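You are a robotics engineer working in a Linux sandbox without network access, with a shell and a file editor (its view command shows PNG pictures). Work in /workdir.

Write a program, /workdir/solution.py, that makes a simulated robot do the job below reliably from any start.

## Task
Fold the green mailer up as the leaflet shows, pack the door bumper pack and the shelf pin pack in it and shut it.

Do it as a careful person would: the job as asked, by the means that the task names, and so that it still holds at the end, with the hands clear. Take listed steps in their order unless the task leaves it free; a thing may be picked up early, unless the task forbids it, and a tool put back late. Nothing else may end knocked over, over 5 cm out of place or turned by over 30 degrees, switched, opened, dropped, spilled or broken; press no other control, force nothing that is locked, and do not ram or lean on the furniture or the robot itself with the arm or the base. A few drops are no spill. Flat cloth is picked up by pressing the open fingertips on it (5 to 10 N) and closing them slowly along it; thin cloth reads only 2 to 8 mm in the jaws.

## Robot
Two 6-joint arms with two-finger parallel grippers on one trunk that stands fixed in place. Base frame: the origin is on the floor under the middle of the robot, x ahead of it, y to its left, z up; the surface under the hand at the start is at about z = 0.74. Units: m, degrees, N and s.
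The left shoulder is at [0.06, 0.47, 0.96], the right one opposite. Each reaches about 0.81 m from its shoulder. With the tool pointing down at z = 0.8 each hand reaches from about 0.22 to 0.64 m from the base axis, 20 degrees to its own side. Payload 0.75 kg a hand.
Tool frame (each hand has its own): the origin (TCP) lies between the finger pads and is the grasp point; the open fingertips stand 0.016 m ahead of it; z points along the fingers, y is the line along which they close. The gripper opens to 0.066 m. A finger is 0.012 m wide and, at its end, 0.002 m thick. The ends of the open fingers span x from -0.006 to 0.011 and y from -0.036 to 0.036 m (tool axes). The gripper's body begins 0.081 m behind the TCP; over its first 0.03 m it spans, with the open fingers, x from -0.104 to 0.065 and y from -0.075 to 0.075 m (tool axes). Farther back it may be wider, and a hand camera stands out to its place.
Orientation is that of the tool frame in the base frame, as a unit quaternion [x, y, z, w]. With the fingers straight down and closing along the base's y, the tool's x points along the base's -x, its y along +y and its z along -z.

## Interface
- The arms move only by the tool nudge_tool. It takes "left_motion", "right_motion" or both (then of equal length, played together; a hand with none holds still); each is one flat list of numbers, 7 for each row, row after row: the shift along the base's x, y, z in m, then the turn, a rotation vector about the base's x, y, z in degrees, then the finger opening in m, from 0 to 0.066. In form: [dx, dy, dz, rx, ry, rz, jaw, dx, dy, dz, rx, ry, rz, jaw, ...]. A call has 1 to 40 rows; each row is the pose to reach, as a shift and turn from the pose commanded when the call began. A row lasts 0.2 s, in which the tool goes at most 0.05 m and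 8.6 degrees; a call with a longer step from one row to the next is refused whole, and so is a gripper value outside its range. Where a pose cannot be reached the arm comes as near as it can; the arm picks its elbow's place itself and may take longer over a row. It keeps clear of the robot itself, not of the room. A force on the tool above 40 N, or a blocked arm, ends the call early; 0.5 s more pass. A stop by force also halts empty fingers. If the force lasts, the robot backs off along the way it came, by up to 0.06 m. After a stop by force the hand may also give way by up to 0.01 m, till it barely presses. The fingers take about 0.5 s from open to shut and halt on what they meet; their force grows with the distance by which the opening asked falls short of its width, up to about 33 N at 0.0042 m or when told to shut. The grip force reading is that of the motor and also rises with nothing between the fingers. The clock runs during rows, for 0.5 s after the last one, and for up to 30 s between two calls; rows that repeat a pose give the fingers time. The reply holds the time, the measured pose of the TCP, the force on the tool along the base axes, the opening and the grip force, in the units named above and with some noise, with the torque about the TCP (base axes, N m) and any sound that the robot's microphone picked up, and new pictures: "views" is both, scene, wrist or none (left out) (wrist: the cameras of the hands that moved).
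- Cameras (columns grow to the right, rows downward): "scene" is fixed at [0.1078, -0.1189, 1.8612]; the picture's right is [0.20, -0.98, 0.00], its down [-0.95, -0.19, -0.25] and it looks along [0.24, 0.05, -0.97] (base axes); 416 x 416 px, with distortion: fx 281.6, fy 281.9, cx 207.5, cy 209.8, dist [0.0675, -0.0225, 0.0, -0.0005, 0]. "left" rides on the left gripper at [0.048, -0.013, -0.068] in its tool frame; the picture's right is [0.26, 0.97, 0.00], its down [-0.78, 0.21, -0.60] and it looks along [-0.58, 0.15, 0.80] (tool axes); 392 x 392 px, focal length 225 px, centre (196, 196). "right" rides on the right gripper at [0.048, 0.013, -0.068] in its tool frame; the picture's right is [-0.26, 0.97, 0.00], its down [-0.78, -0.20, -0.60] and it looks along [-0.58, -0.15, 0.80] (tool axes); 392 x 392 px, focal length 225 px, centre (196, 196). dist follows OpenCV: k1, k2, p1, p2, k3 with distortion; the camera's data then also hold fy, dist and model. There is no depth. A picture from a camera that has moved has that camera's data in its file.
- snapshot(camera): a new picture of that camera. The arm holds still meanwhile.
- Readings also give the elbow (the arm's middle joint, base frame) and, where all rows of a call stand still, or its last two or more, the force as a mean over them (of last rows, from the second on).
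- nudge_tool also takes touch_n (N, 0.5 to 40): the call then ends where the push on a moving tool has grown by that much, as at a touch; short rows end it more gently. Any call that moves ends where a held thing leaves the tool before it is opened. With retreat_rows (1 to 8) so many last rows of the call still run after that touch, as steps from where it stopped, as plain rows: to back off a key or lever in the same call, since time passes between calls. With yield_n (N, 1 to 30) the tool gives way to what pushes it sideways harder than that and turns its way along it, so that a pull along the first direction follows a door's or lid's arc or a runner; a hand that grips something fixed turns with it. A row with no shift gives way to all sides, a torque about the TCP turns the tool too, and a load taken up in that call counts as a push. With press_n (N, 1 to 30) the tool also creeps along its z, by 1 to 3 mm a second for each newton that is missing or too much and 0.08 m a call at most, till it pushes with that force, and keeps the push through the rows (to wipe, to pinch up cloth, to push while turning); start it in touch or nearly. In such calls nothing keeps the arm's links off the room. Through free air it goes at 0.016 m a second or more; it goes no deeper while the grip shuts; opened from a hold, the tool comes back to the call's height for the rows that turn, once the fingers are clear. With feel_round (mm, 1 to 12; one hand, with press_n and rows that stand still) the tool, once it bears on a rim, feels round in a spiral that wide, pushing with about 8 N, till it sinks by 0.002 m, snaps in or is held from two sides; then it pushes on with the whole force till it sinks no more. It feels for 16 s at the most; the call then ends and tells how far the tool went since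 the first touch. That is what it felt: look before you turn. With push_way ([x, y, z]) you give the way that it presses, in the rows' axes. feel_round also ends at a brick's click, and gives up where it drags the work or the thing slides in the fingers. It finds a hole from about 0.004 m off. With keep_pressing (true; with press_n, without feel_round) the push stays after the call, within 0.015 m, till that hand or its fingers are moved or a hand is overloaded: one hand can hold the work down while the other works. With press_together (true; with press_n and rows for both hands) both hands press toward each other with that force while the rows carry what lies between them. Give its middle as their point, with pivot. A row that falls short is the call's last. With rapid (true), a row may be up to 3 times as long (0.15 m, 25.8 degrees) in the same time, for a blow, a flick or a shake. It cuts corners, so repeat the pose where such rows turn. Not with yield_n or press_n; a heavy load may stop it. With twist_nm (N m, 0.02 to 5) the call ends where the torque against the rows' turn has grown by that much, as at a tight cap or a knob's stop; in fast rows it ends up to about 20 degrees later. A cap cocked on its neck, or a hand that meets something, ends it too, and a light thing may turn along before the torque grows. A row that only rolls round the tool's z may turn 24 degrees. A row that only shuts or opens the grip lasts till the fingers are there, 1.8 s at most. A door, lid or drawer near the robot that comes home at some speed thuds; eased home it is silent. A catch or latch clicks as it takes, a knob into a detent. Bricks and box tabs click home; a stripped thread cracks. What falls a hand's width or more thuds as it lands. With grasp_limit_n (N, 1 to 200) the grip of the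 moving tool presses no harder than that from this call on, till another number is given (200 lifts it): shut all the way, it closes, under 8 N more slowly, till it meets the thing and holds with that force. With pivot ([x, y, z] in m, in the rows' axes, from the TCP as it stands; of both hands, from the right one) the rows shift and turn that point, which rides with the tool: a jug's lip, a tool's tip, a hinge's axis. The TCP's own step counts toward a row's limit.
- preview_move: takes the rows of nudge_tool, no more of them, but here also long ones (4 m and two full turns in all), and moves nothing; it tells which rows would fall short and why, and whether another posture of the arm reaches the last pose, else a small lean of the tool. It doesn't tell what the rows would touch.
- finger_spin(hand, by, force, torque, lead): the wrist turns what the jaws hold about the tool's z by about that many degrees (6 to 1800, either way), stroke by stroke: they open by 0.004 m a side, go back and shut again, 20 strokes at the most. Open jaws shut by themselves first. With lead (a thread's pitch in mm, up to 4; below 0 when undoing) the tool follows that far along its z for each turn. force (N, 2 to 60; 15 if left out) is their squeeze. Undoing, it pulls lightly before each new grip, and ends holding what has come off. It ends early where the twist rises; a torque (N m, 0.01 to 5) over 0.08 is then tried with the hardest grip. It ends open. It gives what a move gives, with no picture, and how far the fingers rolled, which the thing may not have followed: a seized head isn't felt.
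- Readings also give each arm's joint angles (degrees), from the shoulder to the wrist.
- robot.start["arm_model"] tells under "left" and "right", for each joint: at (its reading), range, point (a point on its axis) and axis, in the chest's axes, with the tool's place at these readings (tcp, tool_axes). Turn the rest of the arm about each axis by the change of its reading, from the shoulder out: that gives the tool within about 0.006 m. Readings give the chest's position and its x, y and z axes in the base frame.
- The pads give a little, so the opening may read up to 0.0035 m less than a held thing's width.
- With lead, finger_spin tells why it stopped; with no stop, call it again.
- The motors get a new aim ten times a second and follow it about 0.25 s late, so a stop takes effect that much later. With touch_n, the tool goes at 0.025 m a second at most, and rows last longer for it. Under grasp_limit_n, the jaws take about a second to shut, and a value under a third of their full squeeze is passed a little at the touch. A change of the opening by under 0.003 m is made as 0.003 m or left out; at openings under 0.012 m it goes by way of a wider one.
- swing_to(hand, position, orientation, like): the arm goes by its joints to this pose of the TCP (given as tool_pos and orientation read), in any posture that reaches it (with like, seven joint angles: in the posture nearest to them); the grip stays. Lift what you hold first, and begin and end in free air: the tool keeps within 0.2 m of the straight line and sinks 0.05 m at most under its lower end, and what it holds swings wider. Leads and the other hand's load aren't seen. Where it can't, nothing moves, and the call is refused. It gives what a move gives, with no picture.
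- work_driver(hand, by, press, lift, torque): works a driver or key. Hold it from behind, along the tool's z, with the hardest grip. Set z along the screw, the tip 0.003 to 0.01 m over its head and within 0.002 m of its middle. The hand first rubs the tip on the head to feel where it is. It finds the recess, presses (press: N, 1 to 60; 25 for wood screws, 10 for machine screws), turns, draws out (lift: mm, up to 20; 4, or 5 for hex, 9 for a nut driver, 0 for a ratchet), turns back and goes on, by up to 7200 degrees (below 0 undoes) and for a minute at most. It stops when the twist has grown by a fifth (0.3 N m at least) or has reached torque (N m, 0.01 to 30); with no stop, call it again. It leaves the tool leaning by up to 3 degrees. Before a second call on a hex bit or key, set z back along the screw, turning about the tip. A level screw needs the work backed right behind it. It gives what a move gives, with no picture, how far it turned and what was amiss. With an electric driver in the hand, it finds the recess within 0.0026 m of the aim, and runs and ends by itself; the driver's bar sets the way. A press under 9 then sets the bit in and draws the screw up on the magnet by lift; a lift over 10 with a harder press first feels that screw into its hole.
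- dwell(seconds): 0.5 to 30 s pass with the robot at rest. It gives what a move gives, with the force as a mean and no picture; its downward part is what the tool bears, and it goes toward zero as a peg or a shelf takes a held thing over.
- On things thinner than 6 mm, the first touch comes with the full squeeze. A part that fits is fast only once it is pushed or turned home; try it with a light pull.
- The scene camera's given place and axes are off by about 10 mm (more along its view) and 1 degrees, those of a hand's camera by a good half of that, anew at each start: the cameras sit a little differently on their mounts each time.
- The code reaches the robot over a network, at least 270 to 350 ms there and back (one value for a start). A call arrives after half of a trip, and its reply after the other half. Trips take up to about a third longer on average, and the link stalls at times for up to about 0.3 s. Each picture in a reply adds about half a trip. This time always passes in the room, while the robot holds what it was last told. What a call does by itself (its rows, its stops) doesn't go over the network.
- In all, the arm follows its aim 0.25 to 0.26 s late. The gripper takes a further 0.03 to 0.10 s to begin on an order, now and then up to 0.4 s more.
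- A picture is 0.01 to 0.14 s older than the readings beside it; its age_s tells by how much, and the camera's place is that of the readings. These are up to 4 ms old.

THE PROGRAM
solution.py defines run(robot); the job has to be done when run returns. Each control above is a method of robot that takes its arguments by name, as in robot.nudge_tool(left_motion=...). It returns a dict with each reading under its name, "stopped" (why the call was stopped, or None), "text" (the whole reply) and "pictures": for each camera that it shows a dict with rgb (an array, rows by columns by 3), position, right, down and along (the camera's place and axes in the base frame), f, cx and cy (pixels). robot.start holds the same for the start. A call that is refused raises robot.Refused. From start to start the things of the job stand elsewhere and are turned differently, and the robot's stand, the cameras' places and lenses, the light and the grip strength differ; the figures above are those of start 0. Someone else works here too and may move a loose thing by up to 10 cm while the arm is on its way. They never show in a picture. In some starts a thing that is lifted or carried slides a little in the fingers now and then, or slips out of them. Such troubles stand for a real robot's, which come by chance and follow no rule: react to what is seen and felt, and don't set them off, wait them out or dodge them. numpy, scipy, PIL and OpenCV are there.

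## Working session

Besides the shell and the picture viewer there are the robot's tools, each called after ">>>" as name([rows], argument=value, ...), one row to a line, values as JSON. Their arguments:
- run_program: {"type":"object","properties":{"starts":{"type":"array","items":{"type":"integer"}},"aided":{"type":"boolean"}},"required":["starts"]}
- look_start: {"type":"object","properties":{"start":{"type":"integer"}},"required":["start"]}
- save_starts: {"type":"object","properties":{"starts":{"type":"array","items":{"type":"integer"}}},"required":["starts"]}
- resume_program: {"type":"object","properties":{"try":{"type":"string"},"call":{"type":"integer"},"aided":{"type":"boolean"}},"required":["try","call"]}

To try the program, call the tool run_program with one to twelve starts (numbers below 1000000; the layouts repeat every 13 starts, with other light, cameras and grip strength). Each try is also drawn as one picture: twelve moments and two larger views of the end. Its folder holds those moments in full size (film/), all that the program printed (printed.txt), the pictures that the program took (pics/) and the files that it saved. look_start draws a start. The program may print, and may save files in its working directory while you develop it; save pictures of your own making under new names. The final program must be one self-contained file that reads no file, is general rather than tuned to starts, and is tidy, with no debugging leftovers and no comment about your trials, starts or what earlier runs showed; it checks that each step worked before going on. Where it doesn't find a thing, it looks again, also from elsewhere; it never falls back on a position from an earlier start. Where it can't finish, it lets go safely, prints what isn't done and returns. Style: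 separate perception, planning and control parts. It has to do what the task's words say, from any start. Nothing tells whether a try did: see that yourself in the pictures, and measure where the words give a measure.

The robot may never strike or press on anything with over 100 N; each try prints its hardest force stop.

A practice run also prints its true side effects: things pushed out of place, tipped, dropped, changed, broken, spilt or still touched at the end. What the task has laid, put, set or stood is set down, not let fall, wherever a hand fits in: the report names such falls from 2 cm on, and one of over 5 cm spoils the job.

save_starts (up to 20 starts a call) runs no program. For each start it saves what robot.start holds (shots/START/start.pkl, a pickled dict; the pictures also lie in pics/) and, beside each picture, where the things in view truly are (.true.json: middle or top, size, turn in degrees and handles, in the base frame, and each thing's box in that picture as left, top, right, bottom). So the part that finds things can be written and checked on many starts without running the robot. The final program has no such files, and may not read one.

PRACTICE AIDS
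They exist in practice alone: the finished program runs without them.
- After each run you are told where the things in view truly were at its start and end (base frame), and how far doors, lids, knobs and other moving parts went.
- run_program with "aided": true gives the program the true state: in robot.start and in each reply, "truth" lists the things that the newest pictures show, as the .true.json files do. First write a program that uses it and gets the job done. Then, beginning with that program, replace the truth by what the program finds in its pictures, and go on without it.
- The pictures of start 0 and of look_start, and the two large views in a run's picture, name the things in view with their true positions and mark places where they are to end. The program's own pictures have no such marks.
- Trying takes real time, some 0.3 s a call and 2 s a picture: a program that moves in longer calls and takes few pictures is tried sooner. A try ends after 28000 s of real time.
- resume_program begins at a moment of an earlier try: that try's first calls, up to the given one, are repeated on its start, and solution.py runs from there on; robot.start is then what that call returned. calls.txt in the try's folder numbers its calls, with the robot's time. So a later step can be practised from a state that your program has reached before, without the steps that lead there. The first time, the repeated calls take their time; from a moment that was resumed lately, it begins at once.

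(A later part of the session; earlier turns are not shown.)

```bash
cd /workdir && cat src/d_see.py
```

```text
# ======================================================================= perception

def square(size):
    return np.ones((size, size), np.uint8)


class Camera:
    """A pinhole camera: its place, its axes (right, down, along) as columns, and its lens."""

    def __init__(self, place, axes, focal, centre):
        self.place, self.axes, self.focal, self.centre = place, axes, focal, centre

    def moved(self, pivot, rotation, shift):
        return Camera(pivot + rotation @ (self.place - pivot) + shift, rotation @ self.axes, self.focal, self.centre)

    def pixels(self, points):
        """Picture coordinates, counted from the picture's corner."""
        local = (points - self.place) @ self.axes
        return local[..., :2] / np.maximum(local[..., 2:], 1.0) * self.focal + self.centre

    def on_level(self, pixels, height):
        rays = np.c_[(pixels - self.centre) / self.focal, np.ones(len(pixels))] @ self.axes.T
        return self.place + rays * (height - self.place[2]) / np.minimum(rays[:, 2:], -1e-3)

    def fill(self, canvas, points, colour):
        """Paints the convex figure that these points span; what is too near is cut off."""
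        depth = (points - self.place) @ self.axes[:, 2] - 10
        if depth.min() < 0:
            near, far = depth < 0, depth >= 0
            share = depth[far, None] / (depth[far, None] - depth[near])
            cuts = points[far, None] + share[..., None] * (points[near] - points[far, None])
            points = np.r_[points[far], cuts.reshape(-1, 3)]
        if len(points) > 2:
            spots = self.pixels(points) * len(canvas) / (2 * self.centre[1]) - 0.5
            cv2.fillConvexPoly(canvas, cv2.convexHull(np.round(16 * spots).astype(np.int32)), colour, shift=4)


def card_share(rgb, greenness):
    """How much of each pixel is card. `greenness` (0 on the table, 1 on card) is blind to shade but favours the
    brighter side of an edge, so along edges the share comes from the green excess of the pixels around."""
    red, green, blue = np.moveaxis(cv2.GaussianBlur(rgb.astype(np.float32), (0, 0), 0.5), 2, 0)
    excess, smooth = green - np.maximum(red, blue), cv2.GaussianBlur(greenness, (0, 0), 0.7)
    sure, bare = (smooth > 0.6).astype(np.float32), (smooth < 0.25).astype(np.float32)
    nearby = lambda image: cv2.GaussianBlur(image, (0, 0), 1.8)
    high, low = (nearby(excess * mask) / (nearby(mask) + 1e-6) for mask in (sure, bare))
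    share = np.clip((excess - low) / np.maximum(high - low, 5), 0, 1)
    edge = (nearby(sure) > 0.02) & (nearby(bare) > 0.02)
    return np.maximum(np.clip((greenness - 0.2) / 0.6, 0, 1), share * edge).astype(np.float32)


def patches(colour):
    """Where a colour is strong, with the parts next to that in which glare has paled it."""
    strong, weak = (cv2.morphologyEx((colour > least).astype(np.uint8), cv2.MORPH_OPEN, square(3)) for least in (0.47, 0.23))
    labels = cv2.connectedComponents(weak)[1]
    return np.isin(labels, labels[strong > 0])


class View:
    """A picture of a hand's camera, or of the scene camera, sorted into card, packs and the robot's own dark parts."""

    def __init__(self, picture, hand=None, q=None):
        self.hand, self.q = hand, q
        axes = Rotation.from_matrix(np.c_[picture['right'], picture['down'], picture['along']]).as_matrix()
        self.as_read = Camera(1000 * np.array(picture['position']), axes, picture['f'],
                              np.array([picture['cx'], picture['cy']], float))
        red, green, blue = np.moveaxis(np.log(picture['rgb'].astype(np.float32) + 6), 2, 0)
        tint = green - np.maximum(red, blue)
        smooth, light = cv2.GaussianBlur(tint, (0, 0), 1.2), np.maximum(red, green)
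        bright = light > np.percentile(light, 95) - 0.75
        card = np.percentile(np.r_[smooth[bright & (smooth > 0.15)], [0.25] * 200], 35)
        table = np.median(np.r_[smooth[bright & (smooth < 0.05)], [-0.07] * 200])
        pale = np.percentile(np.r_[light[smooth > 0.15], [np.percentile(light, 95) - 0.3] * 200], 85)
        self.card = card_share(picture['rgb'], (tint - table) / (card - table))
        warmth = cv2.GaussianBlur(np.minimum(red, green) - blue, (0, 0), 0.8)
        wood = np.median(np.r_[warmth[bright & (smooth < 0.05)], [0.2] * 200])
        self.packs = {'door bumper pack': patches((min(wood, 0.2) - warmth) * (blue > green)),
                      'shelf pin pack': patches((warmth - wood) * (np.abs(red - green - 0.05 + table) < 0.2))}
        robot = ((light < pale - 0.3) & (smooth < 0.75 * card)).astype(np.uint8)
        hidden = robot | np.any(list(self.packs.values()), 0)
        self.clear = 1 - cv2.dilate(cv2.morphologyEx(hidden, cv2.MORPH_OPEN, square(5)), square(7)).astype(np.float32)

    def camera(self, calibration):
        """The camera where it truly was."""
        (tcp, axes), (tip, true_axes) = forward(self.hand, self.q), calibration.tip(self.q)
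        camera = self.as_read.moved(tcp, true_axes @ axes.T, tip - TCP_TO_TIP * true_axes[:, 2] - tcp)
        return camera.moved(camera.place, turn(true_axes @ calibration.tilt), true_axes @ calibration.mount)


def beside_fingers(views):
    """The part of a camera's picture that the open fingers leave free, from views of many places."""
    fingers = (np.mean([view.clear for view in views], 0) < 0.55).astype(np.uint8)
    return 1 - cv2.morphologyEx(fingers, cv2.MORPH_OPEN, square(9)).astype(np.float32)


def far_to_near(corners, normals, eye):
    """An order of the panels in which none hides a later one."""
    middles = np.array([points.mean(0) for points in corners])
    toward = normals * np.sign(((eye - middles) * normals).sum(1))[:, None]
    heights = [points @ toward.T - (middles * toward).sum(1) for points in corners]
    lowest, highest = np.array([h.min(0) for h in heights]), np.array([h.max(0) for h in heights])
    hides, left, order = np.minimum(-lowest.T, highest), list(range(len(corners))), []
    while left:
        order.append(left.pop(int(np.maximum(hides[np.ix_(left, left)] - 1, 0).sum(1).argmin())))
    return order


def paint_mailer(canvas, camera, mailer):
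    """Paints the mailer as the camera should see it: its faces white, its cut edges black."""
    names = [name for name in PANELS if not mailer.covered(name)]
    corners = [mailer.corners(name) for name in names]
    normals = np.array([mailer.pose(name)[0][:, 2] for name in names])
    for i in far_to_near(corners, normals, camera.place):
        name, points = names[i], corners[i]
        lift = normals[i] * np.sign((camera.place - points[0]) @ normals[i]) * CARD / 2
        camera.fill(canvas, np.r_[points + lift, points - lift], 255)
        if len(CUT_SIDES[name]):
            rim = points[CUT_SIDES[name]]
            facing = np.cross(rim[:, 1] - rim[:, 0], normals[i])
            facing *= np.sign(((rim[:, 0] - points.mean(0)) * facing).sum(1))[:, None]
            for side in rim[((camera.place - rim[:, 0]) * facing).sum(1) > 0]:
                camera.fill(canvas, np.r_[side + lift, side - lift], 0)
            camera.fill(canvas, points + lift, 255)
        for slot, hand in SLOTS if name == 'base' else ():
            if not mailer.locked(hand):
                camera.fill(canvas, slot @ mailer.pose(name)[0].T + mailer.pose(name)[1] + lift, 0)


class Match:
    """Compares what was seen in some pictures with paintings of a model."""

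    def __init__(self, seen, weights, paint):
        self.seen, self.weights, self.paint = seen, weights, paint
        self.shrunk = {}

    def gap(self, model, shrink, blur):
        """Blurred difference between painting and pictures, at a `shrink`th of their size."""
        size = len(self.seen[0]) // shrink
        small = lambda image: cv2.resize(image, (size, size), interpolation=cv2.INTER_AREA)
        if shrink not in self.shrunk:
            self.shrunk[shrink] = [(small(s * w), small(w)) for s, w in zip(self.seen, self.weights)]
        gaps = []
        for i, (seen, weight) in enumerate(self.shrunk[shrink]):
            canvas = np.zeros((3 * size, 3 * size), np.uint8)
            self.paint(canvas, i, model)
            gaps.append(cv2.GaussianBlur(small(canvas) * weight / 255 - seen, (0, 0), blur).ravel())
        return np.concatenate(gaps) * shrink

    def cost(self, model, shrink=2):
        """About how many pixels differ."""
        return shrink * float(np.abs(self.gap(model, shrink, 0.8)).sum())

    def refine(self, build, values, steps, spread, stages=((4, 2.0), (2, 1.5), (2, 0.8), (1, 1.0))):
        """Gauss-Newton from coarse to fine, on the numbers from which `build` makes the model. `steps` move an edge
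        by a pixel or so; `spread` is how far each number may lie from its first value. Gives the model and how much
        the pictures tell about the numbers."""
        first, values, prior = np.array(values, float), np.array(values, float), np.diag(np.asarray(spread) ** -2.0)
        for shrink, blur in stages:
            gap_at, reach = lambda v: self.gap(build(v), shrink, blur), np.asarray(steps) * shrink * blur
            slopes = np.array([(gap_at(values + e) - gap_at(values - e)) / np.float32(2 * e.sum()) for e in np.diag(reach)])
            told, gap = slopes @ slopes.T / 4, gap_at(values)
            for _ in range(6):
                change = -np.linalg.solve(told + prior, slopes @ gap / 4 + prior @ (values - first))
                change /= max(1, np.abs(change / reach).max() / 2.5)
                trial = gap_at(values + change)
                if trial @ trial > gap @ gap:
                    break
                values, gap = values + change, trial
                if np.abs(change / reach).max() < 0.05:
                    break
        return build(values), told


def card_match(views, paint):
    return Match([view.card for view in views], [view.clear for view in views], paint)


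def mailer_match(views, calibrations):
    cameras = [view.camera(calibrations[view.hand]) for view in views]
    return card_match(views, lambda canvas, i, mailer: paint_mailer(canvas, cameras[i], mailer))


def find_blank(views, calibrations):
    """Rough place of the flat blank: slides and turns its outline over a plan of the table."""
    cell, corner, size = 6.0, np.array([-100.0, -600.0]), 200
    grid = np.dstack([*(corner[:, None, None] + cell * np.mgrid[:size, :size]), np.full((size, size), TABLE)])
    votes, count = np.zeros((size, size), np.float32), 0.5
    for view in views:
        camera = view.camera(calibrations[view.hand])
        spots = camera.pixels(grid).astype(np.float32)
        clear = cv2.remap(view.clear, spots, None, cv2.INTER_LINEAR)
        votes, count = votes + clear * (2 * cv2.remap(view.card, spots, None, cv2.INTER_LINEAR) - 1), count + clear
    best = []
    for yaw in range(-180, 180, 4):
        stencil, flat = np.zeros((111, 111), np.float32), Mailer(0, 0, yaw)
        for name in PANELS:
            cv2.fillConvexPoly(stencil, np.round(flat.corners(name)[:, 1::-1] / cell + 55).astype(np.int32), 1)
        score = cv2.filter2D(votes / count, -1, stencil, borderType=cv2.BORDER_CONSTANT) / stencil.sum()
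        best.append((score.max(), *(corner + cell * np.array(np.unravel_index(score.argmax(), score.shape))), yaw))
    return Mailer(*max(best)[1:]) if max(best)[0] > 0.35 else None


def shapes(part):
    """The ways in which a part of the mailer may stand, each as the angles of its creases."""
    hand, kind = part.split()[0], part.split()[-1]
    if kind == 'side':
        raised = [(outer, outer / 3) for outer in range(0, 91, 10)]
        return [side_angles(hand, *pair) for pair in [*raised, *product(range(30, 81, 10), (75, 95, 115)), (90, 180)]]
    spans = {'back': {'back': range(0, 101, 10), 'lid': range(-45, 16, 15)},
             'lid': {'lid': range(-45, 91, 9), 'tuck': range(0, 106, 15)},
             'ear': {part: range(-40, 121, 10)}}.get(kind, {part: range(0, 111, 10)})
    return [dict(zip(spans, angles)) for angles in product(*spans.values())]


def track(views, calibrations, mailer, choices=(), drift=15.0):
    """Fits the mailer's place and its bent creases to the views. Each of the `choices` lists shapes of one part, of
    which the best is taken first. Gives the mailer and the share of the card in view that it does not explain."""
    match = mailer_match(views, calibrations)
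    loose = {name for choice in choices for name in choice[0] if not name.endswith(('top', 'inner'))}
    for stages in (((8, 2.0), (4, 2.0))[drift < 8:], ((4, 1.5), (4, 0.8)), ((4, 0.8), (2, 1.0), (1, 1.0))):
        for choice in choices:
            mailer = min([mailer] + [mailer.folded(angles) for angles in choice], key=match.cost)
        names = [name for name in CREASES if (name in loose or mailer[name]) and not mailer.fixed(name)]
        names = names if stages[-1][1] < 2 else []
        mailer, _ = match.refine(
            lambda v, rest=mailer: rest.placed(*v[:3]).folded(dict(zip(names, v[3:]))),
            [*mailer.place, *(mailer[name] for name in names)],
            [1, 1, 0.4, *(0.4 if name in ('back', 'lid') else 1 for name in names)],
            [drift, drift, drift / 2, *(20 if name in loose else 4 for name in names)], stages)
    return mailer, match.cost(mailer) / (1 + sum((view.card * view.clear).sum() for view in views))


def search(views, calibrations, mailer):
    """Rough place of a mailer that has been pushed away."""
    match, shifts = mailer_match(views, calibrations), range(-120, 121, 30)
    return min((mailer.placed(*(mailer.place + change)) for change in product(shifts, shifts, range(-40, 41, 20))),
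               key=lambda guess: match.cost(guess, 8))


def pack_blobs(name, view):
    """Outlines of the patches that have the colour of that pack, the largest first."""
    mask = cv2.morphologyEx(view.packs[name].astype(np.uint8), cv2.MORPH_CLOSE, square(5))
    blobs = cv2.findContours(cv2.morphologyEx(mask, cv2.MORPH_OPEN, square(3)), cv2.RETR_EXTERNAL, cv2.CHAIN_APPROX_SIMPLE)[0]
    return sorted(map(cv2.convexHull, blobs), key=cv2.contourArea, reverse=True)


def glimpse(name, views):
    """Rough place on the table of as much of the pack as one of the views shows; None if none does."""
    for view in views:
        for blob in pack_blobs(name, view):
            outline = view.as_read.on_level(blob[:, 0] + 0.5, TABLE + 12)[:, :2].astype(np.float32)
            x, y = cv2.minAreaRect(outline)[0]
            if 300 < cv2.contourArea(outline) < 16000 and 160 < x < 720 and abs(y) < 680:
                return np.array([x, y, TABLE])
    return None


def find_pack(name, views, calibrations, floor=TABLE):
    """The pack of that name as it lies on a level, from the views that show it best; None if none does."""
    found, (length, width, height) = [], Pack.SIZES[name]
    for view in views:
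        for blob in pack_blobs(name, view)[:1]:
            camera = view.camera(calibrations[view.hand])
            outline = camera.on_level(blob[:, 0] + 0.5, floor + height * 0.7)[:, :2].astype(np.float32)
            share = cv2.contourArea(outline) / (length * width)
            if 0.45 < share < 2.4 and cv2.contourArea(blob) > 150:
                seen = cv2.fillConvexPoly(np.zeros_like(view.card), blob, 1)
                found.append((cv2.contourArea(blob) * min(share, 1) ** 3, cv2.minAreaRect(outline)[0], camera, seen,
                              np.maximum(view.clear, cv2.dilate(seen, square(9)))))
    if not found:
        return None
    _, middles, cameras, seen, weights = zip(*sorted(found, key=lambda item: -item[0])[:2])
    match = Match(seen, weights, lambda canvas, i, pack: cameras[i].fill(canvas, pack.corners(), 255))
    build = lambda values: Pack(name, *values, floor)
    start = min(((*middles[0], yaw) for yaw in range(0, 180, 12)), key=lambda values: match.cost(build(values)))
    return match.refine(build, start, [1, 1, 2], [30, 30, 30])[0]


class Sighting:
    """The camera's pose against the flat blank in one view, and how well that view fixes it."""

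    def __init__(self, view, calibration, mailer, rough):
        self.view, self.mailer, start = view, mailer, view.camera(calibration)
        green = np.argwhere(view.card * view.clear > 0.5)[::20, ::-1]
        self.pivot = np.median(start.on_level(np.r_[green, [start.centre]], TABLE), axis=0)
        placed = lambda values: start.moved(self.pivot, about(values[:3], 1), values[3:])
        match = card_match([view], lambda canvas, _, camera: paint_mailer(canvas, camera, mailer))
        stages = ((8, 2.0), (8, 1.0), (4, 1.5), (4, 0.8), (2, 1.0)) if rough else ((2, 1.0), (1, 1.0), (1, 0.8))
        self.camera, told = match.refine(placed, np.zeros(6), [1.2, 1.2, 0.5, 1, 1, 2.5], [3, 3, 6, 30, 30, 12], stages)
        doubt = np.linalg.inv(told + 1e-4 * np.eye(6)) + np.diag([0.08, 0.08, 0.05, 0.3, 0.3, 0.3]) ** 2
        self.scale = np.linalg.cholesky(np.linalg.inv(doubt)).T

    def miss(self, calibration, mailer):
        """How far off this view is, in units of its doubt, with the arm so and the blank there."""
        camera = self.view.camera(calibration).moved(
            mailer.at(), about(Z, self.mailer.yaw - mailer.yaw), self.mailer.at() - mailer.at())
        spin = turn_between(self.camera.axes, camera.axes)
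        shift = camera.place - self.camera.moved(self.pivot, turn(spin), 0).place
        return self.scale @ np.r_[np.degrees(spin), shift]


def calibrate(views, mailer):
    """Finds the errors of both arms and cameras, and the flat blank's place, from many views of it. Also gives how
    far each view disagrees, in units of its doubt."""
    spread = np.array([0.7, 0.5, 0.7, 2, 2, 2, 4, 4, 3, 4, 4, 9, 0.5, 0.5, 0.5])
    values = np.r_[np.zeros(30), mailer.place]
    unpack = lambda v: ({hand: Calibration(hand, v[15 * i:15 * i + 15]) for i, hand in enumerate(HANDS)},
                        Mailer(*v[30:]))
    for rough in (True, False):
        calibrations, mailer = unpack(values)
        sightings = [Sighting(view, calibrations[view.hand], mailer, rough) for view in views]

        def misses(v):
            arms, blank_now = unpack(v)
            return np.concatenate([s.miss(arms[s.view.hand], blank_now) for s in sightings] + [v[:30] / np.tile(spread, 2)])
        for loss in ('soft_l1', 'cauchy'):
            values = least_squares(misses, values, loss=loss, f_scale=2.0, max_nfev=25).x
    return (*unpack(values), np.linalg.norm(misses(values)[:-30].reshape(-1, 6), axis=1))
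```

```bash
cd /workdir && cat src/e_plan.py
```

```text
# ======================================================================= planning

class Goal:
    """A point on a hand's way. What is left out stays as it was; `push` is the force to exert."""

    def __init__(self, tip=None, axes=None, jaw=None, push=None):
        self.tip, self.axes, self.jaw, self.push = tip, axes, jaw, push

    def shifted(self, shift):
        return Goal(self.tip + shift, self.axes, self.jaw, self.push)


WALL_PLACE, LID_PLACE = (412.0, 85.0, -78.0), (335.0, 35.0, -90.0)
BOX_PLACE, PACKING_PLACE = (361.0, 80.0, -91.0), (351.0, -8.0, -85.0)
PACK_OF = {'left': 'shelf pin pack', 'right': 'door bumper pack'}
PARKING = {'left': (340.0, 450.0), 'right': (360.0, -375.0)}
DOWN, GRASP_HEIGHT, GRASP_LEAN = tool_axes(-Z, -X), 5.0, 10.0
SURVEY = {
    'left': [(66, 4, 122, -52, 51, -31), (57, 6, 117, 15, 40, 42), (42, 5, 126, 72, 27, 18), (11, 21, 144, 114, 77, 1),
             (19, 49, 65, 65, 75, 110), (26, 50, 64, 48, 108, -18), (29, 55, 43, 18, 108, -58)],
    'right': [(81, 19, 113, -80, 61, -35), (31, 47, 65, 70, 72, 93), (24, 30, 113, 104, 61, 58), (53, 0, 126, 75, 24, 37),
              (54, 19, 116, 49, 27, 16), (35, 52, 64, 57, 90, 21), (38, 54, 35, 13, 107, -68)]}
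FRONT_HOLD, LID_HOLD, CRANK_HOLD = (-21, 28, -0.73, 0.27, -14), (30, 187, 0.35, -0.4, -100), (-14, 7, 0.09, -0.37, 54)
FLAP_HOLD = (200, -15, 0.4, 0, -90)
EAR_CAMERA = {'front': -30, 'back': -50}
OVERFOLD = {'front': (150, 89, 162), 'back': (153, 84, 160), 'front ear': (147, 90, 165), 'back ear': (150, 90, 165),
            'tuck': (122, 71, 140), 'wing': (155, 91, 172)}
ASIDE = {'left': (-45, -4, -0.05, -0.02, 86), 'right': (42, -1, 0.14, -0.07, 86)}
LOCK_HOLD = {'left': (-21, 4, -0.35, -0.04, 34), 'right': (25, 12, 0.31, -0.32, 130)}
WING_HOLD = {'left': (0, 33, 0, -0.37, 91), 'right': (31, 8, 0.28, -0.28, 112)}
CATCH_LEAN, SCOOP_LEAN, SCOOP_FORCE, HOLD_FORCE, DRAG_FORCE, SLIDE_FORCE = 10.0, 24.0, 11.0, 25.0, 10.0, 7.0
CLOSE, FAR = 210.0, 330.0
PACK_GRIP, CARD_GRIP, SEAT_GRIP, FULL_GRIP, SEAT_FORCE = 12.0, 18.0, 22.0, 200.0, 33.0
STIFFNESS, KEPT, TABLE_FRICTION = 0.035, 0.56, 0.72
CRANK = [(0, 0, 45, 0), (20, 3, 35, 5), (45, 5, 10, 12), (65, 0, -5, 15), (80, -12, -5, 18), (95, -22, -5, 20),
         (108, -30, 0, 22), (118, -36, 0, 24)]
SIDE_RISE = [(0, 0, 4, 36), (8, 12, 20, 36), (30, 24, 20, 30), (55, 40, 20, 24), (78, 56, 20, 24)]


def between(stages, count):
    """Rows of numbers that run evenly through the stages, `count` rows to each."""
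    stages = np.array(stages, float)
    return [a + share * (b - a) for a, b in zip(stages, stages[1:]) for share in np.arange(1, count + 1) / count]


def leaning(toward, lean, camera_side):
    """Fingers down, with the wrist leaning that way."""
    return tool_axes(-Z * cosd(lean) - toward * sind(lean), camera_side)


def by_finger(point, axes, jaw, side, push=None):
    """The goal that puts the tip of the finger on that side at the point."""
    return Goal(point - jaw / 2 * axes[:, 1] * np.sign(axes[:, 1] @ side), axes, jaw, push)


def outward(hand):
    return -SIDE[hand] * Y


def viewing(hand, target, toward, distance, camera_side=-X):
    """The open hand's camera looks at the target from that direction, past the fingertips."""
    ray = unit([-0.31, -0.08 * SIDE[hand], 0.95])
    axes = tool_axes(-toward, camera_side) @ tool_axes(ray, X).T
    return Goal(target + distance * unit(toward) - axes @ [48, 13 * SIDE[hand], -84], axes, OPEN, 0 * Z)


def overviews(mailer, hand, distance):
    """One camera looks from over the mailer and one from its front, each from its own side; the best poses first."""
    x, y, _ = np.clip(mailer.at(45 * SIDE[hand]), (280, -130, 0), (440, 220, 0))
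    return [viewing(hand, np.array([x, y, TABLE + 30]), Z + more * (0.42 * outward(hand) - (0.48 if hand == 'left' else 0.08) * X), distance)
            for more in (1, 1.3, 1.7, 2.2)]


def close_ups(hand, spot, distance):
    """Poses that look at a spot on the table from above, or else more from the shoulder's side."""
    return [viewing(hand, spot, Z + lean * unit((SHOULDER[hand] - spot) * (1, 1, 0)), distance) for lean in (0.25, 0, 0.5, 0.8, 1.2, -0.3)]


def search_spots(hand):
    return [np.array([x, 0, TABLE]) + y * outward(hand) for y in (330, 480, 170, 20) for x in (280, 450)]


def drag_route(mailer, place):
    """Places of the flat blank on its way: sideways first, so that the lid stays away from the table's back, and a
    little too far, as the fingers slip."""
    start = np.array([mailer.x, mailer.y, place[2] + wrap(mailer.yaw - place[2])])
    end = place + np.clip((place - start) * (0.15, 0.15, 0.5), (-12, -12, -10), (12, 12, 10))
    stages = [start, (min(start[0], end[0]), *end[1:]), end] if mailer.away(place) > 50 and end[0] > start[0] + 20 else [start, end]
    return [mailer] + [mailer.placed(*stage) for stage in between(stages, 6)]


def drag_ways(route, hand):
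    """Shut fingers ride on the flat side wall, best where they stay well within reach. They trail the wrist, lest
    friction dig them in."""
    ways = []
    for (out, trail), right in product(((0.35, 0.3), (0.4, 0.15), (0.45, 0)), (122, 150, 200)):
        choices = [[mailer.at(right * SIDE[hand], back, CARD) for mailer in route] for back in (0, 15, -15, 30, -30, 45, -45)]
        spots = min(choices, key=lambda way: max(45, *(abs(spot[0] - 365) for spot in way)))
        axes = tool_axes(-Z - out * outward(hand) - trail * X * max(unit(spots[-1] - spots[-2])[0], 0), -X)
        ways.append([Goal(spots[0], axes, 0)] + [Goal(end, axes, push=DRAG_FORCE * (TABLE_FRICTION * unit(end - start) - Z))
                                                 for start, end in zip(spots, spots[1:])])
    return ways


def wall_pinch(mailer, hand, jaw=None):
    """Fingers astride the standing front wall."""
    return Goal(mailer.frame('front').at(42, 22 * SIDE[hand]), leaning(SIDE[hand] * mailer.right, 8, SIDE[hand] * mailer.right), jaw)


def pack_grasps(pack, hand):
    """The ways to take a pack by its long sides, the easiest first; the later ones tilt away from the robot."""
    long_side = about(Z, pack.yaw) @ X
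    long_side = long_side * np.sign(long_side @ (0.6 * outward(hand) - X) + 1e-9)
    return [Goal(pack.foot + max(GRASP_HEIGHT, 2.5 + OPEN / 2 * sind(tilt)) * Z,
                 about(long_side * np.sign(long_side[1]), tilt) @ leaning(-way * long_side, GRASP_LEAN, way * long_side), OPEN)
            for tilt in (0, 6, 10, 14) for way in (1, -1)]


def holding(mailer, right, back, lean_right, lean_back, camera):
    """Shut fingers on the base; the camera is turned by that angle from the right toward the back."""
    return Goal(mailer.at(right, back, CARD), tool_axes(-mailer.way(lean_right, lean_back, 1),
                                                        mailer.way(cosd(camera), sind(camera))), 0)


def overfold(name, bent, angle):
    """How far to bend a crease so that it springs back to where it should stand; farther where it has been bent to
    `bent` before and stands at `angle` only."""
    first, rest, most = OVERFOLD[name.split(' ', 1)[-1]]
    if bent is None or angle < 0.35 * bent:
        return bent or first
    return min(bent + np.clip((rest - angle) / KEPT, 0, 8), most)


def crease_moment(name, angle):
    """What it takes, in N mm, to bend a fresh crease so far."""
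    return STIFFNESS * PANELS[name].width * np.sign(angle) * min(abs(angle), 0.43 * abs(angle) + 7)


class Scoop:
    """Raises the edge of a flap that lies on the table, so that the open hand's outer finger gets under it."""

    def __init__(self, mailer, name, along, camera_side):
        self.name, self.along, self.camera_side = name, along, camera_side
        self.length, flat = PANELS[name].outline[:, 0].max(), mailer.folded(dict.fromkeys(CREASES, 0))
        self.flap, self.edge = flat.frame(name), mailer.frame(name).at(self.length, along)
        self.gap = self.edge[2] - TABLE - CARD / 2

    def at(self, frame, beyond=0.0, off=-1.0, push=None, lean=SCOOP_LEAN, jaw=OPEN):
        """The fingertip so far beyond the edge of the flap, as it stands in that frame."""
        return by_finger(frame.at(self.length + beyond, self.along, off),
                         leaning(self.flap.out, lean, self.camera_side), jaw, self.flap.out, push)

    def start(self):
        return self.at(self.flap, 4, lean=CATCH_LEAN)

    def engage(self):
        """Slides over the table up to the edge, and presses against it."""
        return [self.at(self.flap, -1, push=-SCOOP_FORCE * self.flap.out - 3 * Z, lean=CATCH_LEAN)] + [Goal()] * 6

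    def lift(self):
        """Friction carries the edge up, quickly lest it creep off, till the crease takes a set; the finger lets go."""
        way = [self.at(self.flap.bent(angle), -1, push=-SCOOP_FORCE * self.flap.out + Z * angle / 25, lean=CATCH_LEAN + angle / 4)
               for angle in (0, 3, 10, 20, 31, 42, 45, 45, 45)]
        return way + [self.at(self.flap.bent(40), 8, push=0 * Z), self.start().shifted(20 * Z)]

    def under(self, lean):
        """Down to the table, and in under the raised edge."""
        return [self.at(self.flap, beyond, off, push, lean) for beyond, off, push in (
            (6, 8, 0 * Z), (4, 0, -Z), (-3, 0, -Z - 2 * self.flap.out))]

    def bending(self, frame, angle, depth, lean=SCOOP_LEAN, jaw=OPEN):
        """So deep under the flap, with the force that bends its crease so far."""
        return self.at(frame, -depth, -2, crease_moment(self.name, angle) / (self.length - depth) * frame.normal, lean, jaw)

    def overfolding(self, first, top):
        """The finger carries the flap round, while the other one draws in out of the holding hand's way."""
        return [self.bending(self.flap.bent(angle), angle, min(angle / 2.5, 16), jaw=np.interp(angle, [70, 110], [OPEN, 32]))
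                for angle in np.r_[first:top:7, top]]


def wing_pinch(mailer, hand, back, lid, wing, tilt, depth=13.0, off=0.0, jaw=None, push=None):
    """Fingers on a lid wing, pointing at its crease, with the mailer folded so."""
    frame = mailer.folded({'back': back, 'lid': lid, hand + ' wing': wing}).frame(hand + ' wing')
    return Goal(frame.at(depth, 198, off), tool_axes(frame.way(-cosd(tilt), -sind(tilt)), -frame.along), jaw, push)


def crank(mailer, hand, back, lid, wing, tilt):
    """The pinch on the wing, with the force that bends both creases and one that holds the base down."""
    force = (crease_moment('back', back) - crease_moment('lid', lid)) / PANELS['back'].outline[:, 0].max()
    push = mailer.frame('back', back).way(-np.interp(back, [30, 65, 85, 118, 135, 155], [0, 5, 14, 16, 10, 5.5]), 0, force)
    return wing_pinch(mailer, hand, back, lid, wing, tilt, push=push + 0.1 * SIDE[hand] * min(push[2], 0) * mailer.right)


def crank_stages(back, top):
    """Back wall, lid, wing and tilt of the hand, from the back wall's angle on up to `top`."""
    stages = np.array(CRANK + [(top, -36 - 0.8 * (top - 118), 0, 24)])
    return [[np.interp(angle, stages[:, 0], column) for column in stages.T] for angle in np.r_[back:top:4.0, top]]


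def wing_entry(mailer, hand, stage):
    """With one finger under the wing, the hand shuts on it."""
    return [wing_pinch(mailer, hand, *stage, off=max(jaw / 2 - 3, 0), jaw=jaw, push=0 * Z)
            for jaw in (66, 66, 58, 48, 36, 24, 12, 0, 0, 0)]


def under_wing(mailer, hand, stage):
    """One finger goes under the wing of a lid that is off the table."""
    wing, axes = mailer.frame(hand + ' wing'), wing_pinch(mailer, hand, *stage).axes
    return [by_finger(wing.at(out, 198, off), axes, OPEN, -wing.normal) for out, off in ((72, -7), (40, -5))]


def ear_push(mailer, hand, wall, angle, share):
    """Shut fingers behind an ear at that angle, with that share of the force that bends it so far."""
    name, end, side = '%s %s ear' % (hand, wall), 1 if wall == 'back' else -1, SIDE[hand]
    ear = mailer.frame(name, angle)
    up = mailer.way(side * np.interp(angle, [45, 150], [1.2, 0.8]), -end * np.interp(angle, [110, 155], [0, 0.22]), 1)
    return Goal(ear.at(47, 80 * end, -5), tool_axes(-up, mailer.way(side * cosd(EAR_CAMERA[wall]), sind(EAR_CAMERA[wall]))), 0,
                share * crease_moment(name, max(angle, 20)) / 47 * ear.normal)


def ear_way(mailer, hand, wall, top):
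    """Comes from outside, gets behind an ear and pushes it round to that angle."""
    first = min(mailer['%s %s ear' % (hand, wall)], 60) - 24
    way = [ear_push(mailer, hand, wall, angle, np.clip((angle - first - 24) / 30, 0, 1)) for angle in np.r_[first:top:9, top]]
    return [way[0].shifted(mailer.way(SIDE[hand] * 40, 0, 25) * (first < 0))] + way


def ear_press(mailer, hand, wall, share, force):
    """Shut fingers on an ear's top edge, or on the side wall over it, that share of the way to where the ear stands
    square and its wall upright."""
    name = '%s %s ear' % (hand, wall)
    square = {wall: 93, name: min(mailer[name], 90 - 0.5 * max(mailer[name] - 95, 0))}
    ear = mailer.folded({crease: mailer[crease] + share * (angle - mailer[crease]) for crease, angle in square.items()}).frame(name)
    height = 128.5 if mailer.locked(hand) else 123
    return Goal(ear.at(28, height if wall == 'back' else -height), leaning(outward(hand), 8, -outward(hand)), 0, -force * Z)


def side_folded(mailer, hand, outer, over):
    return mailer.folded(side_angles(hand, outer, over))


def straddle(mailer, hand, outer, over, radius, lean, jaw=None):
    """One fingertip on the inner side wall's outer face; the other, unless `jaw` is given, on the outer wall's."""
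    folded = side_folded(mailer, hand, outer, over)
    point, wall = folded.frame(hand + ' inner').at(radius, 0, -CARD / 2), folded.frame(hand + ' outer')
    out = SIDE[hand] * mailer.right
    axes = about(mailer.right, 7) @ leaning(out, lean, -mailer.back)
    if jaw is None:
        jaw = (CARD / 2 + (point - wall.origin) @ wall.normal) / abs(axes[:, 1] @ wall.normal)
    return by_finger(point, axes, jaw, -out, -np.interp(outer + over, [140, 180, 225, 240], [0, 3, 3, 0]) * Z)


def side_ways(mailer, hand):
    """The way that raises a side wall from where it stands and tips its inner wall into the box, and the way that turns
    that one on down. An inner wall that has been over before is left alone till it has passed over the ears."""
    outer, over, level = mailer[hand + ' outer'] - 6, mailer.over(hand) - 6, (86, 92, 47, 28)
    if over > 55:
        rise = [(outer, min(over - 10, 82), 44, 28 + 0.8 * (86 - outer)), (84, 80, 47, 30), level]
        first = straddle(mailer, hand, *rise[0], OPEN)
        way = [first.shifted(-55 * first.axes[:, 2]), first]
    else:
        rise = [(outer, over, 48, 28, 56), (76, 60, 48, 28, 56), (*level, 62)]
        way = [straddle(mailer, hand, *rise[0])]
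    stages = [level, (86, 105, 45, 22), (86.5, 126, 46.5, 12), (87, 148, 48, 2), (88, 156, 53, -3)]
    return (way + [straddle(mailer, hand, *row) for row in between(rise, 7)],
            [straddle(mailer, hand, *row) for row in between(stages, 5)])


def wall_grip(mailer, hand, lean):
    """Fingers on both faces of the doubled side wall, leaning in over the box by that angle."""
    return straddle(mailer, hand, 90, 180, 48, -lean, 8)


def side_squeeze(mailer, hand, start, height, lean):
    """From `start`, the fingers shut on the side wall at that height. Meanwhile they lean in, so that the inner one
    lifts the tabs along the base and does not jam them."""
    shut, upright = wall_grip(mailer, hand, lean), wall_grip(mailer, hand, 0).axes
    end = np.r_[shut.tip[:2], height]
    return [Goal(start.tip + share * (end - start.tip), shut.axes, start.jaw + share * (8 - start.jaw), 0 * Z)
            for share in np.linspace(0.2, 1, 5)] + [Goal(end, jaw=0)] * 7 + [Goal(axes=upright)] * 3


def top_press(mailer, hand):
    """Shut fingers on the top of a side wall."""
    return Goal(mailer.at(99.5 * SIDE[hand], 0, 68), leaning(outward(hand), 8, -outward(hand)), 0)


def tuck_pinch(mailer, lid, tuck, depth=22.0, jaw=None):
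    """The left hand's fingers on the tuck flap from the side, so deep, with lid and flap at those angles."""
    flap = mailer.folded({'lid': lid, 'tuck': tuck}).frame('tuck')
    return Goal(flap.at(35, depth - 87), tool_axes(flap.along, flap.out), jaw)


def wing_push(mailer, hand, angle, radius, play, share):
    """From the side: one fingertip on the outer face of a wing at that angle, with that share of the force that bends
    it; the other is `play` behind the lid, which gives way a little."""
    mailer = mailer.folded({'lid': mailer['lid'] + share * np.interp(angle, [0, 30, 60, 95], [0, 5, 5, 0])})
    flat, wing = mailer.frame(hand + ' wing', 0), mailer.frame(hand + ' wing', angle)
    point = wing.at(radius, 186, -CARD / 2)
    jaw = np.clip((point - flat.origin) @ flat.normal + CARD / 2 + play, 12, OPEN)
    axes = tool_axes(flat.way(-1, 0, -np.interp(angle, [20, 120], [0.4, 0])), -flat.along)
    return by_finger(point, axes, jaw, flat.normal, -share * crease_moment(hand + ' wing', angle) / radius * max(sind(angle), 0) * flat.out)


def wing_ways(mailer, hand, top):
    """The way that folds a wing over to `top`, and the way back, slow enough that it does not snap open."""
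    first, top = min(mailer[hand + ' wing'], 70) - 35, min(top, 166)
    return ([wing_push(mailer, hand, angle, 44, np.interp(angle, [110, 134], [20, 0]), 1) for angle in np.r_[first:top:8, top]],
            [wing_push(mailer, hand, angle, 41, 5, 0) for angle in np.arange(min(top, 160) - 4, 66, -6)])


def corner_grip(mailer, lid, tuck, play=0.0, out=0.0):
    """The left hand's fingers astride the crease between lid and tuck flap, always on the same two spots, so that they
    bend it by shutting. `play` takes the front finger off the flap, `out` takes both back from the crease."""
    folded = mailer.folded({'lid': lid, 'tuck': tuck})
    point = folded.frame('lid').at(85, -60, -CARD / 2)
    across = folded.frame('tuck').at(32, -60, -CARD / 2) - point
    up, tilt = np.cross(unit(across), mailer.right), np.interp(lid, [-40, 10, 40, 56], [72, 52, 32, 22])
    axes = tool_axes(mailer.right * sind(tilt) - up * cosd(tilt), -mailer.right)
    return by_finger(point + (6 * sind(tilt) + out) * up, axes, min(np.linalg.norm(across) + play, OPEN), -across)


def tucking_way(mailer):
    """Pinches the tuck flap in and takes the lid down till the flap's edge is behind the front wall: quickly and ever
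    tighter, as the fingers creep toward the crease."""
    stages = [(10, mailer['tuck']), (30, 104), (43, 122), (70, 128)]
    return [corner_grip(mailer, *row) for row in between(stages, 6)]


def lid_press(mailer, lid):
    """One finger of the left hand on the lid and the other in the air before it."""
    point, up = mailer.frame('lid', lid).at(85, -60, -CARD / 2), mailer.way(0, -sind(10), cosd(10))
    return by_finger(point + 2 * up, tool_axes(mailer.right * sind(22) - up * cosd(22), -mailer.right), OPEN, mailer.back)


def wall_press(mailer):
    """Open fingers on the top edge of the front wall, leaning out of the lid's way."""
    return Goal(mailer.frame('front').at(64, 0, -0.5), leaning(-mailer.back, 17, mailer.back), 60)


def side_press(mailer):
    """Shut fingers on the top of the right side wall, leaning out of the lid's way."""
    return Goal(mailer.at(100.5, -53, 68), leaning(mailer.right, 35, -mailer.right), 0)


def pack_place(mailer, hand):
    """The grasp on the hand's pack where that is to lie in the box."""
    return Goal(mailer.at(35 * SIDE[hand], 4, CARD + GRASP_HEIGHT), leaning(-mailer.back, GRASP_LEAN, mailer.back))


def pack_route(mailer, hand):
    """A pack stays low till it is beside the box; then it goes over the side wall, in front of the lid's wing."""
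    place = pack_place(mailer, hand)
    return [place.shifted(mailer.way(right * SIDE[hand], back, up))
            for right, back, up in ((165, -20, 20), (135, -26, 84), (0, -26, 84), (0, 0, 76))]


def pack_slides(mailer, pack, hand):
    """Ways on which shut fingers on a pack's top slide it: in the box to its place, else toward the table's side."""
    top, place = pack.foot + pack.size[2] * Z, pack_place(mailer, hand)
    if mailer.holds(pack.foot):
        way, choices = (place.tip - top) * (1, 1, 0), [place.axes]
    else:
        way = 110 * unit(np.r_[PARKING[hand], top[2]] - top)
        choices = [leaning(unit(way), lean, -X) for lean in (20, 30, 40)]
    return [[Goal(top, axes, 0), Goal(top + way, axes, push=SLIDE_FORCE * (0.5 * unit(way) - Z))] for axes in choices]


def in_box(mailer, pack):
    """Whether the pack lies on the base, out of the way of the wings and the tuck flap."""
    corners = pack.corners() - mailer.at()
    return np.abs(corners @ mailer.right).max() < 86 and -54 < (corners @ mailer.back).min() and (corners @ mailer.back).max() < 68
```

```bash
cd /workdir && cat src/f_ctl.py src/h_run.py
```

```text
# ======================================================================= control

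class Servo:
    """Aims one soft arm: learns its joints' friction, its sag and the offset of its command."""

    GIVE = np.radians([0.58, 0.225, 0.19, 0.68, 0.42, 3.0]) / 1000

    def __init__(self, hand, reply):
        self.hand, self.calibration = hand, Calibration(hand)
        self.model = np.r_[np.radians([0.17, 0.72, 0.43, 0.25, 0.2, 0.2]), np.ones(6), np.zeros(6)]
        self.doubt = np.diag(np.r_[np.radians([0.05, 0.15, 0.1, 0.08, 0.05, 0.05]), np.full(6, 0.2),
                                   np.zeros(6)] ** 2)
        self.jaw = OPEN
        self.read(reply)
        self.restart()

    def read(self, reply):
        self.q = read_joints(reply, self.hand)
        self.force = np.array(reply[self.hand + '_wrist_force'])
        self.opening = 1000 * reply[self.hand + '_opening']

    def restart(self):
        """Starts afresh from the readings: the arm hangs under its command, by a height known only roughly."""
        self.aim, self.way, self.push = self.q, np.zeros(6), np.zeros(3)
        self.command = forward(self.hand, self.q - 0.75 * weight_sag(self.hand, self.q))
        self.model[12:] = self.doubt[12:] = self.doubt[:, 12:] = 0
        self.doubt[12:, 12:] = np.diag(np.r_[8, 8, 10, np.radians([1.5] * 3)] ** 2)

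    def now(self):
        return self.calibration.tip(self.q)

    def aimed(self):
        return self.calibration.tip(self.aim)

    def miss(self):
        return self.now()[0] - self.aimed()[0]

    def _drift(self, q, way):
        """Linear map from the model to how far the joints come to rest off their command."""
        tcp, axes = forward(self.hand, q)
        slope = jacobian(self.hand, q, tcp)
        slope[3:] = axes.T @ slope[3:]
        return np.c_[-np.diag(way), np.diag(weight_sag(self.hand, q)), np.linalg.inv(slope)]

    def row(self, q, way, push):
        """The command that brings the joints to q, moving that way and pushing so."""
        tcp, axes = forward(self.hand, q)
        load = self.GIVE * (push @ jacobian(self.hand, q, tcp + TCP_TO_TIP * axes[:, 2])[:3])
        tcp, axes = forward(self.hand, q + load - self._drift(q, way)[:, :12] @ self.model[:12])
        return tcp - self.model[12:15], axes @ turn(-self.model[15:])

    def rows(self, path):
        """Commands for a path of (joints, jaw, push). Each joint's friction is made up for, but not while the hand
        pushes on the spot: there the joints would creep on."""
        way, mark, last, rows = self.way, self.aim, self.aim, []
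        for q, jaw, push in path:
            moves = np.abs(q - mark) > np.radians(0.04)
            way, mark = np.where(moves, np.sign(q - mark), way), np.where(moves, q, mark)
            if push.any() and np.abs(q - last).max() < 1e-5:
                way = np.zeros(6)
            rows.append((self.row(q, way, push), q, way, jaw, push))
            last = q
        return rows

    def learn(self, before):
        """Kalman update after a move through free air."""
        travel = np.abs(self.q - before)
        self.doubt[12:, 12:] += np.diag(np.r_[[1.0] * 3, np.radians([0.3] * 3)] ** 2) * min(travel.sum(), 1)
        slope = self._drift(self.q, self.way)
        noise = np.radians([0.11, 0.12, 0.15, 0.3, 0.15, 0.3]) + self.model[:6] * (travel < np.radians(0.08))
        gain = self.doubt @ slope.T @ np.linalg.inv(slope @ self.doubt @ slope.T + np.diag(noise ** 2))
        self.model = self.model + gain @ (self.q - self.aim)
        self.doubt = self.doubt - gain @ slope @ self.doubt
        self.aim = self.q


class Hands:
    """Moves both hands along ways of goals."""

    def __init__(self, robot):
        self.robot, self.reply, self.clicks = robot, robot.start, 0
        self.servo = {hand: Servo(hand, robot.start) for hand in HANDS}

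    def __getitem__(self, hand):
        return self.servo[hand]

    def path(self, hand, goals, step, by_joints):
        """Cuts a way into rows of (joints, jaw, push)."""
        servo = self.servo[hand]
        (tip, axes), q, jaw, push, path = servo.aimed(), servo.aim, servo.jaw, servo.push, []
        for goal in goals:
            end = tip if goal.tip is None else goal.tip
            end_axes = axes if goal.axes is None else goal.axes
            end_push = push if goal.push is None else np.asarray(goal.push, float)
            jaw = jaw if goal.jaw is None else goal.jaw
            end_q, spin = servo.calibration.joints_for(end, end_axes), turn_between(axes, end_axes)
            if end_q is None:
                raise Trouble('the %s hand cannot reach %s' % (hand, np.round(end)))
            swing = np.abs(end_q - q) @ [1, 1, 1, 0.5, 1, 0.5] if by_joints else np.linalg.norm(spin)
            count = max(1, int(np.ceil(max(np.linalg.norm(end - tip) / step, np.degrees(swing) / 5,
                                           np.linalg.norm(end_push - push) / 4) - 1e-6)))
            for share in np.arange(1, count + 1) / count:
                between = q + share * (end_q - q) if by_joints else servo.calibration.joints_for(
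                    tip + share * (end - tip), turn(share * spin) @ axes)
                if between is None:
                    raise Trouble('the %s hand cannot get to %s' % (hand, np.round(end)))
                path.append((between, jaw, push + share * (end_push - push)))
            tip, axes, q, push = end, end_axes, end_q, end_push
        return path

    def move(self, ways, step=5.0, free=False, by_joints=False, **options):
        """Plays the ways (hand: goals). Moves through free air end gently and are learnt from."""
        paths = {hand: self.path(hand, goals, step, by_joints) for hand, goals in ways.items()}
        before = {hand: self.servo[hand].q for hand in paths}
        for hand, path in paths.items():
            if free:
                start, (end, jaw, push) = path[-2][0] if len(path) > 1 else self.servo[hand].aim, path[-1]
                path[-1:] = [(end + share * (start - end), jaw, push) for share in (0.45, 0.15, 0)]
        self._follow(paths, options)
        for hand in paths if free else ():
            self.servo[hand].learn(before[hand])
        return self.reply

    def reachable(self, hand, choices, above=0.0):
        """The first of the goals, or ways, that the hand reaches with some room to spare, also from so far above."""
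        for choice in choices:
            postures = [self.servo[hand].calibration.joints_for(goal.tip + shift, goal.axes) for goal in np.ravel(choice)
                        for shift in (0, above * Z, 12 * unit((goal.tip - SHOULDER[hand]) * (1, 1, 0)))]
            if all(q is not None and shelf_gap(hand, q) > 22 for q in postures):
                return choice
        raise Trouble('the %s hand cannot reach %s' % (hand, np.round(np.ravel(choices[0])[0].tip)))

    def travel(self, goals):
        """By the joints, through free air, to one goal for each hand."""
        self.move({hand: [goal] for hand, goal in goals.items()}, 30, free=True, by_joints=True)

    def withdraw(self, hands, way=60 * Z, **options):
        """Stops pushing and backs off."""
        self.move({hand: [Goal(push=0 * Z), Goal(self.servo[hand].aimed()[0] + way)] for hand in hands}, 20,
                  free=True, **options)

    def approach(self, goals, above=100.0, gap=6.0):
        """Comes down to just over the goals."""
        self.travel({hand: goal.shifted(above * Z) for hand, goal in goals.items()})
        self.descend(goals, gap)

    def descend(self, goals, gap):
        for height, step in ((gap + 18, 25), (gap, 7)):
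            self.move({hand: [goal.shifted(height * Z)] for hand, goal in goals.items()}, step, free=True)

    def press(self, goals, force, above=100.0):
        """Comes down on the goals and bears on them with that force."""
        self.approach(goals, above)
        self.move({hand: [goal, Goal(push=-force * Z)] for hand, goal in goals.items()}, 4)
        if max(abs(self.servo[hand].miss()[2]) for hand in goals) > 12:
            raise Trouble('a finger does not bear where it should')

    def back_off(self, hand, opening, grip):
        """After a mishap: stops pushing, sets the fingers, and leaves backward and upward as far as it reaches."""
        servo = self.servo[hand]
        tip, axes = servo.now()
        back = tip - axes[:, 2] * np.clip(TABLE + 200 - tip[2], 0, 70)
        for goal in (Goal(tip, axes, servo.jaw, 0 * Z), Goal(jaw=opening), Goal(back),
                     *(Goal(np.r_[back[:2], height]) for height in TABLE + np.array([110, 150, 190]) if height > back[2])):
            with suppress(Trouble):
                self.move({hand: [goal, Goal(), Goal()]}, 15, free=goal.jaw is None, grasp_limit_n=grip)

    def insist(self, hand, times=2):
        """Where the card resists more or less than was reckoned, moves the aim on by what the hand falls short."""
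        servo = self.servo[hand]
        goal = servo.aimed()[0]
        for _ in range(times):
            self.move({hand: [Goal(servo.aimed()[0] + 0.8 * (goal - servo.now()[0]))] + [Goal()] * 5})

    def dwell(self, seconds):
        self.reply = self.robot.dwell(seconds=seconds)
        for servo in self.servo.values():
            servo.read(self.reply)

    def view(self, hand):
        return View(self.robot.snapshot(camera=hand)['pictures'][hand], hand, self.servo[hand].q)

    def scene(self):
        return View(self.robot.snapshot(camera='scene')['pictures']['scene'])

    def calibrations(self):
        return {hand: servo.calibration for hand, servo in self.servo.items()}

    def _follow(self, paths, options, tries=3):
        """Plays the paths. A stop for which no moving hand's force is to blame slackens both hands: they take up
        their loads again and go on."""
        holds = {hand: (servo.aim, servo.jaw, servo.push) for hand, servo in self.servo.items()
                 if hand not in paths and servo.push.any()}
        rows = {hand: self.servo[hand].rows(path) for hand, path in paths.items()}
        length = max(map(len, rows.values()))
        for first in range(0, length, 40):
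            last = min(first + 40, length)
            why = self._play({hand: [part[min(i, len(part) - 1)] for i in range(first, last)]
                              for hand, part in rows.items()}, options if last == length else {})
            if why:
                break
        else:
            return
        stop = re.search(r'row (\d+) \((\w+) hand\)', why)
        if not (tries and stop and ('left the tool' in why or stop[2] in holds)):
            raise Trouble('a move was cut short: %s' % why)
        if holds:
            self._follow({hand: self._ramp(hand, row, (0.2, 0.4, 0.6, 0.8, 0.9)) for hand, row in holds.items()}, {}, 0)
        rests = {hand: path[min(max(first + int(stop[1]) - 2, 0), len(path) - 1):] for hand, path in paths.items()}
        self._follow({hand: self._ramp(hand, rest[0], (0.35, 0.7)) + rest for hand, rest in rests.items()}, options, tries - 1)

    def _ramp(self, hand, row, shares):
        """Rows that lead a slack hand toward that row."""
        start, (q, jaw, push) = self.servo[hand].aim, row
        return [(start + min(2 * share, 1) * (q - start), jaw, share * push) for share in shares]

    def _play(self, rows, options):
        """One call of the robot. Gives the reason if it ended early."""
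        motions = {}
        for hand, part in rows.items():
            tcp, axes = self.servo[hand].command
            motions[hand + '_motion'] = [float(value) for (end, end_axes), _, _, jaw, _ in part for value in np.r_[
                (end - tcp) / 1000, np.degrees(turn_between(axes, end_axes)), jaw / 1000]]
        try:
            self.reply = self.robot.nudge_tool(**motions, **options)
        except self.robot.Refused as refusal:
            raise Trouble('a move was refused: %s' % refusal)
        for hand, part in rows.items():
            servo = self.servo[hand]
            servo.command, servo.aim, servo.way, servo.jaw, servo.push = part[-1]
        self.clicks += self.reply.get('heard', '').count('click')
        why = self.reply['stopped'] or 'out of reach' * ('out of reach' in self.reply['text'])
        for hand, servo in self.servo.items():
            servo.read(self.reply)
            if self.reply['stopped'] or why and hand in rows:
                servo.restart()
        return why


def run(robot):
    job = Job(robot)
    steps = job.steps()
    for number, (_, step) in enumerate(steps):
        try:
            step()
        except (Trouble, robot.Refused, np.linalg.LinAlgError) as trouble:
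            with suppress(Trouble):
                job.let_go()
            print('Stopped, as %s. Not done: %s.' % (trouble, '; '.join(name for name, _ in steps[number:])))
            return
    print('The mailer is folded, packed and shut.')
```

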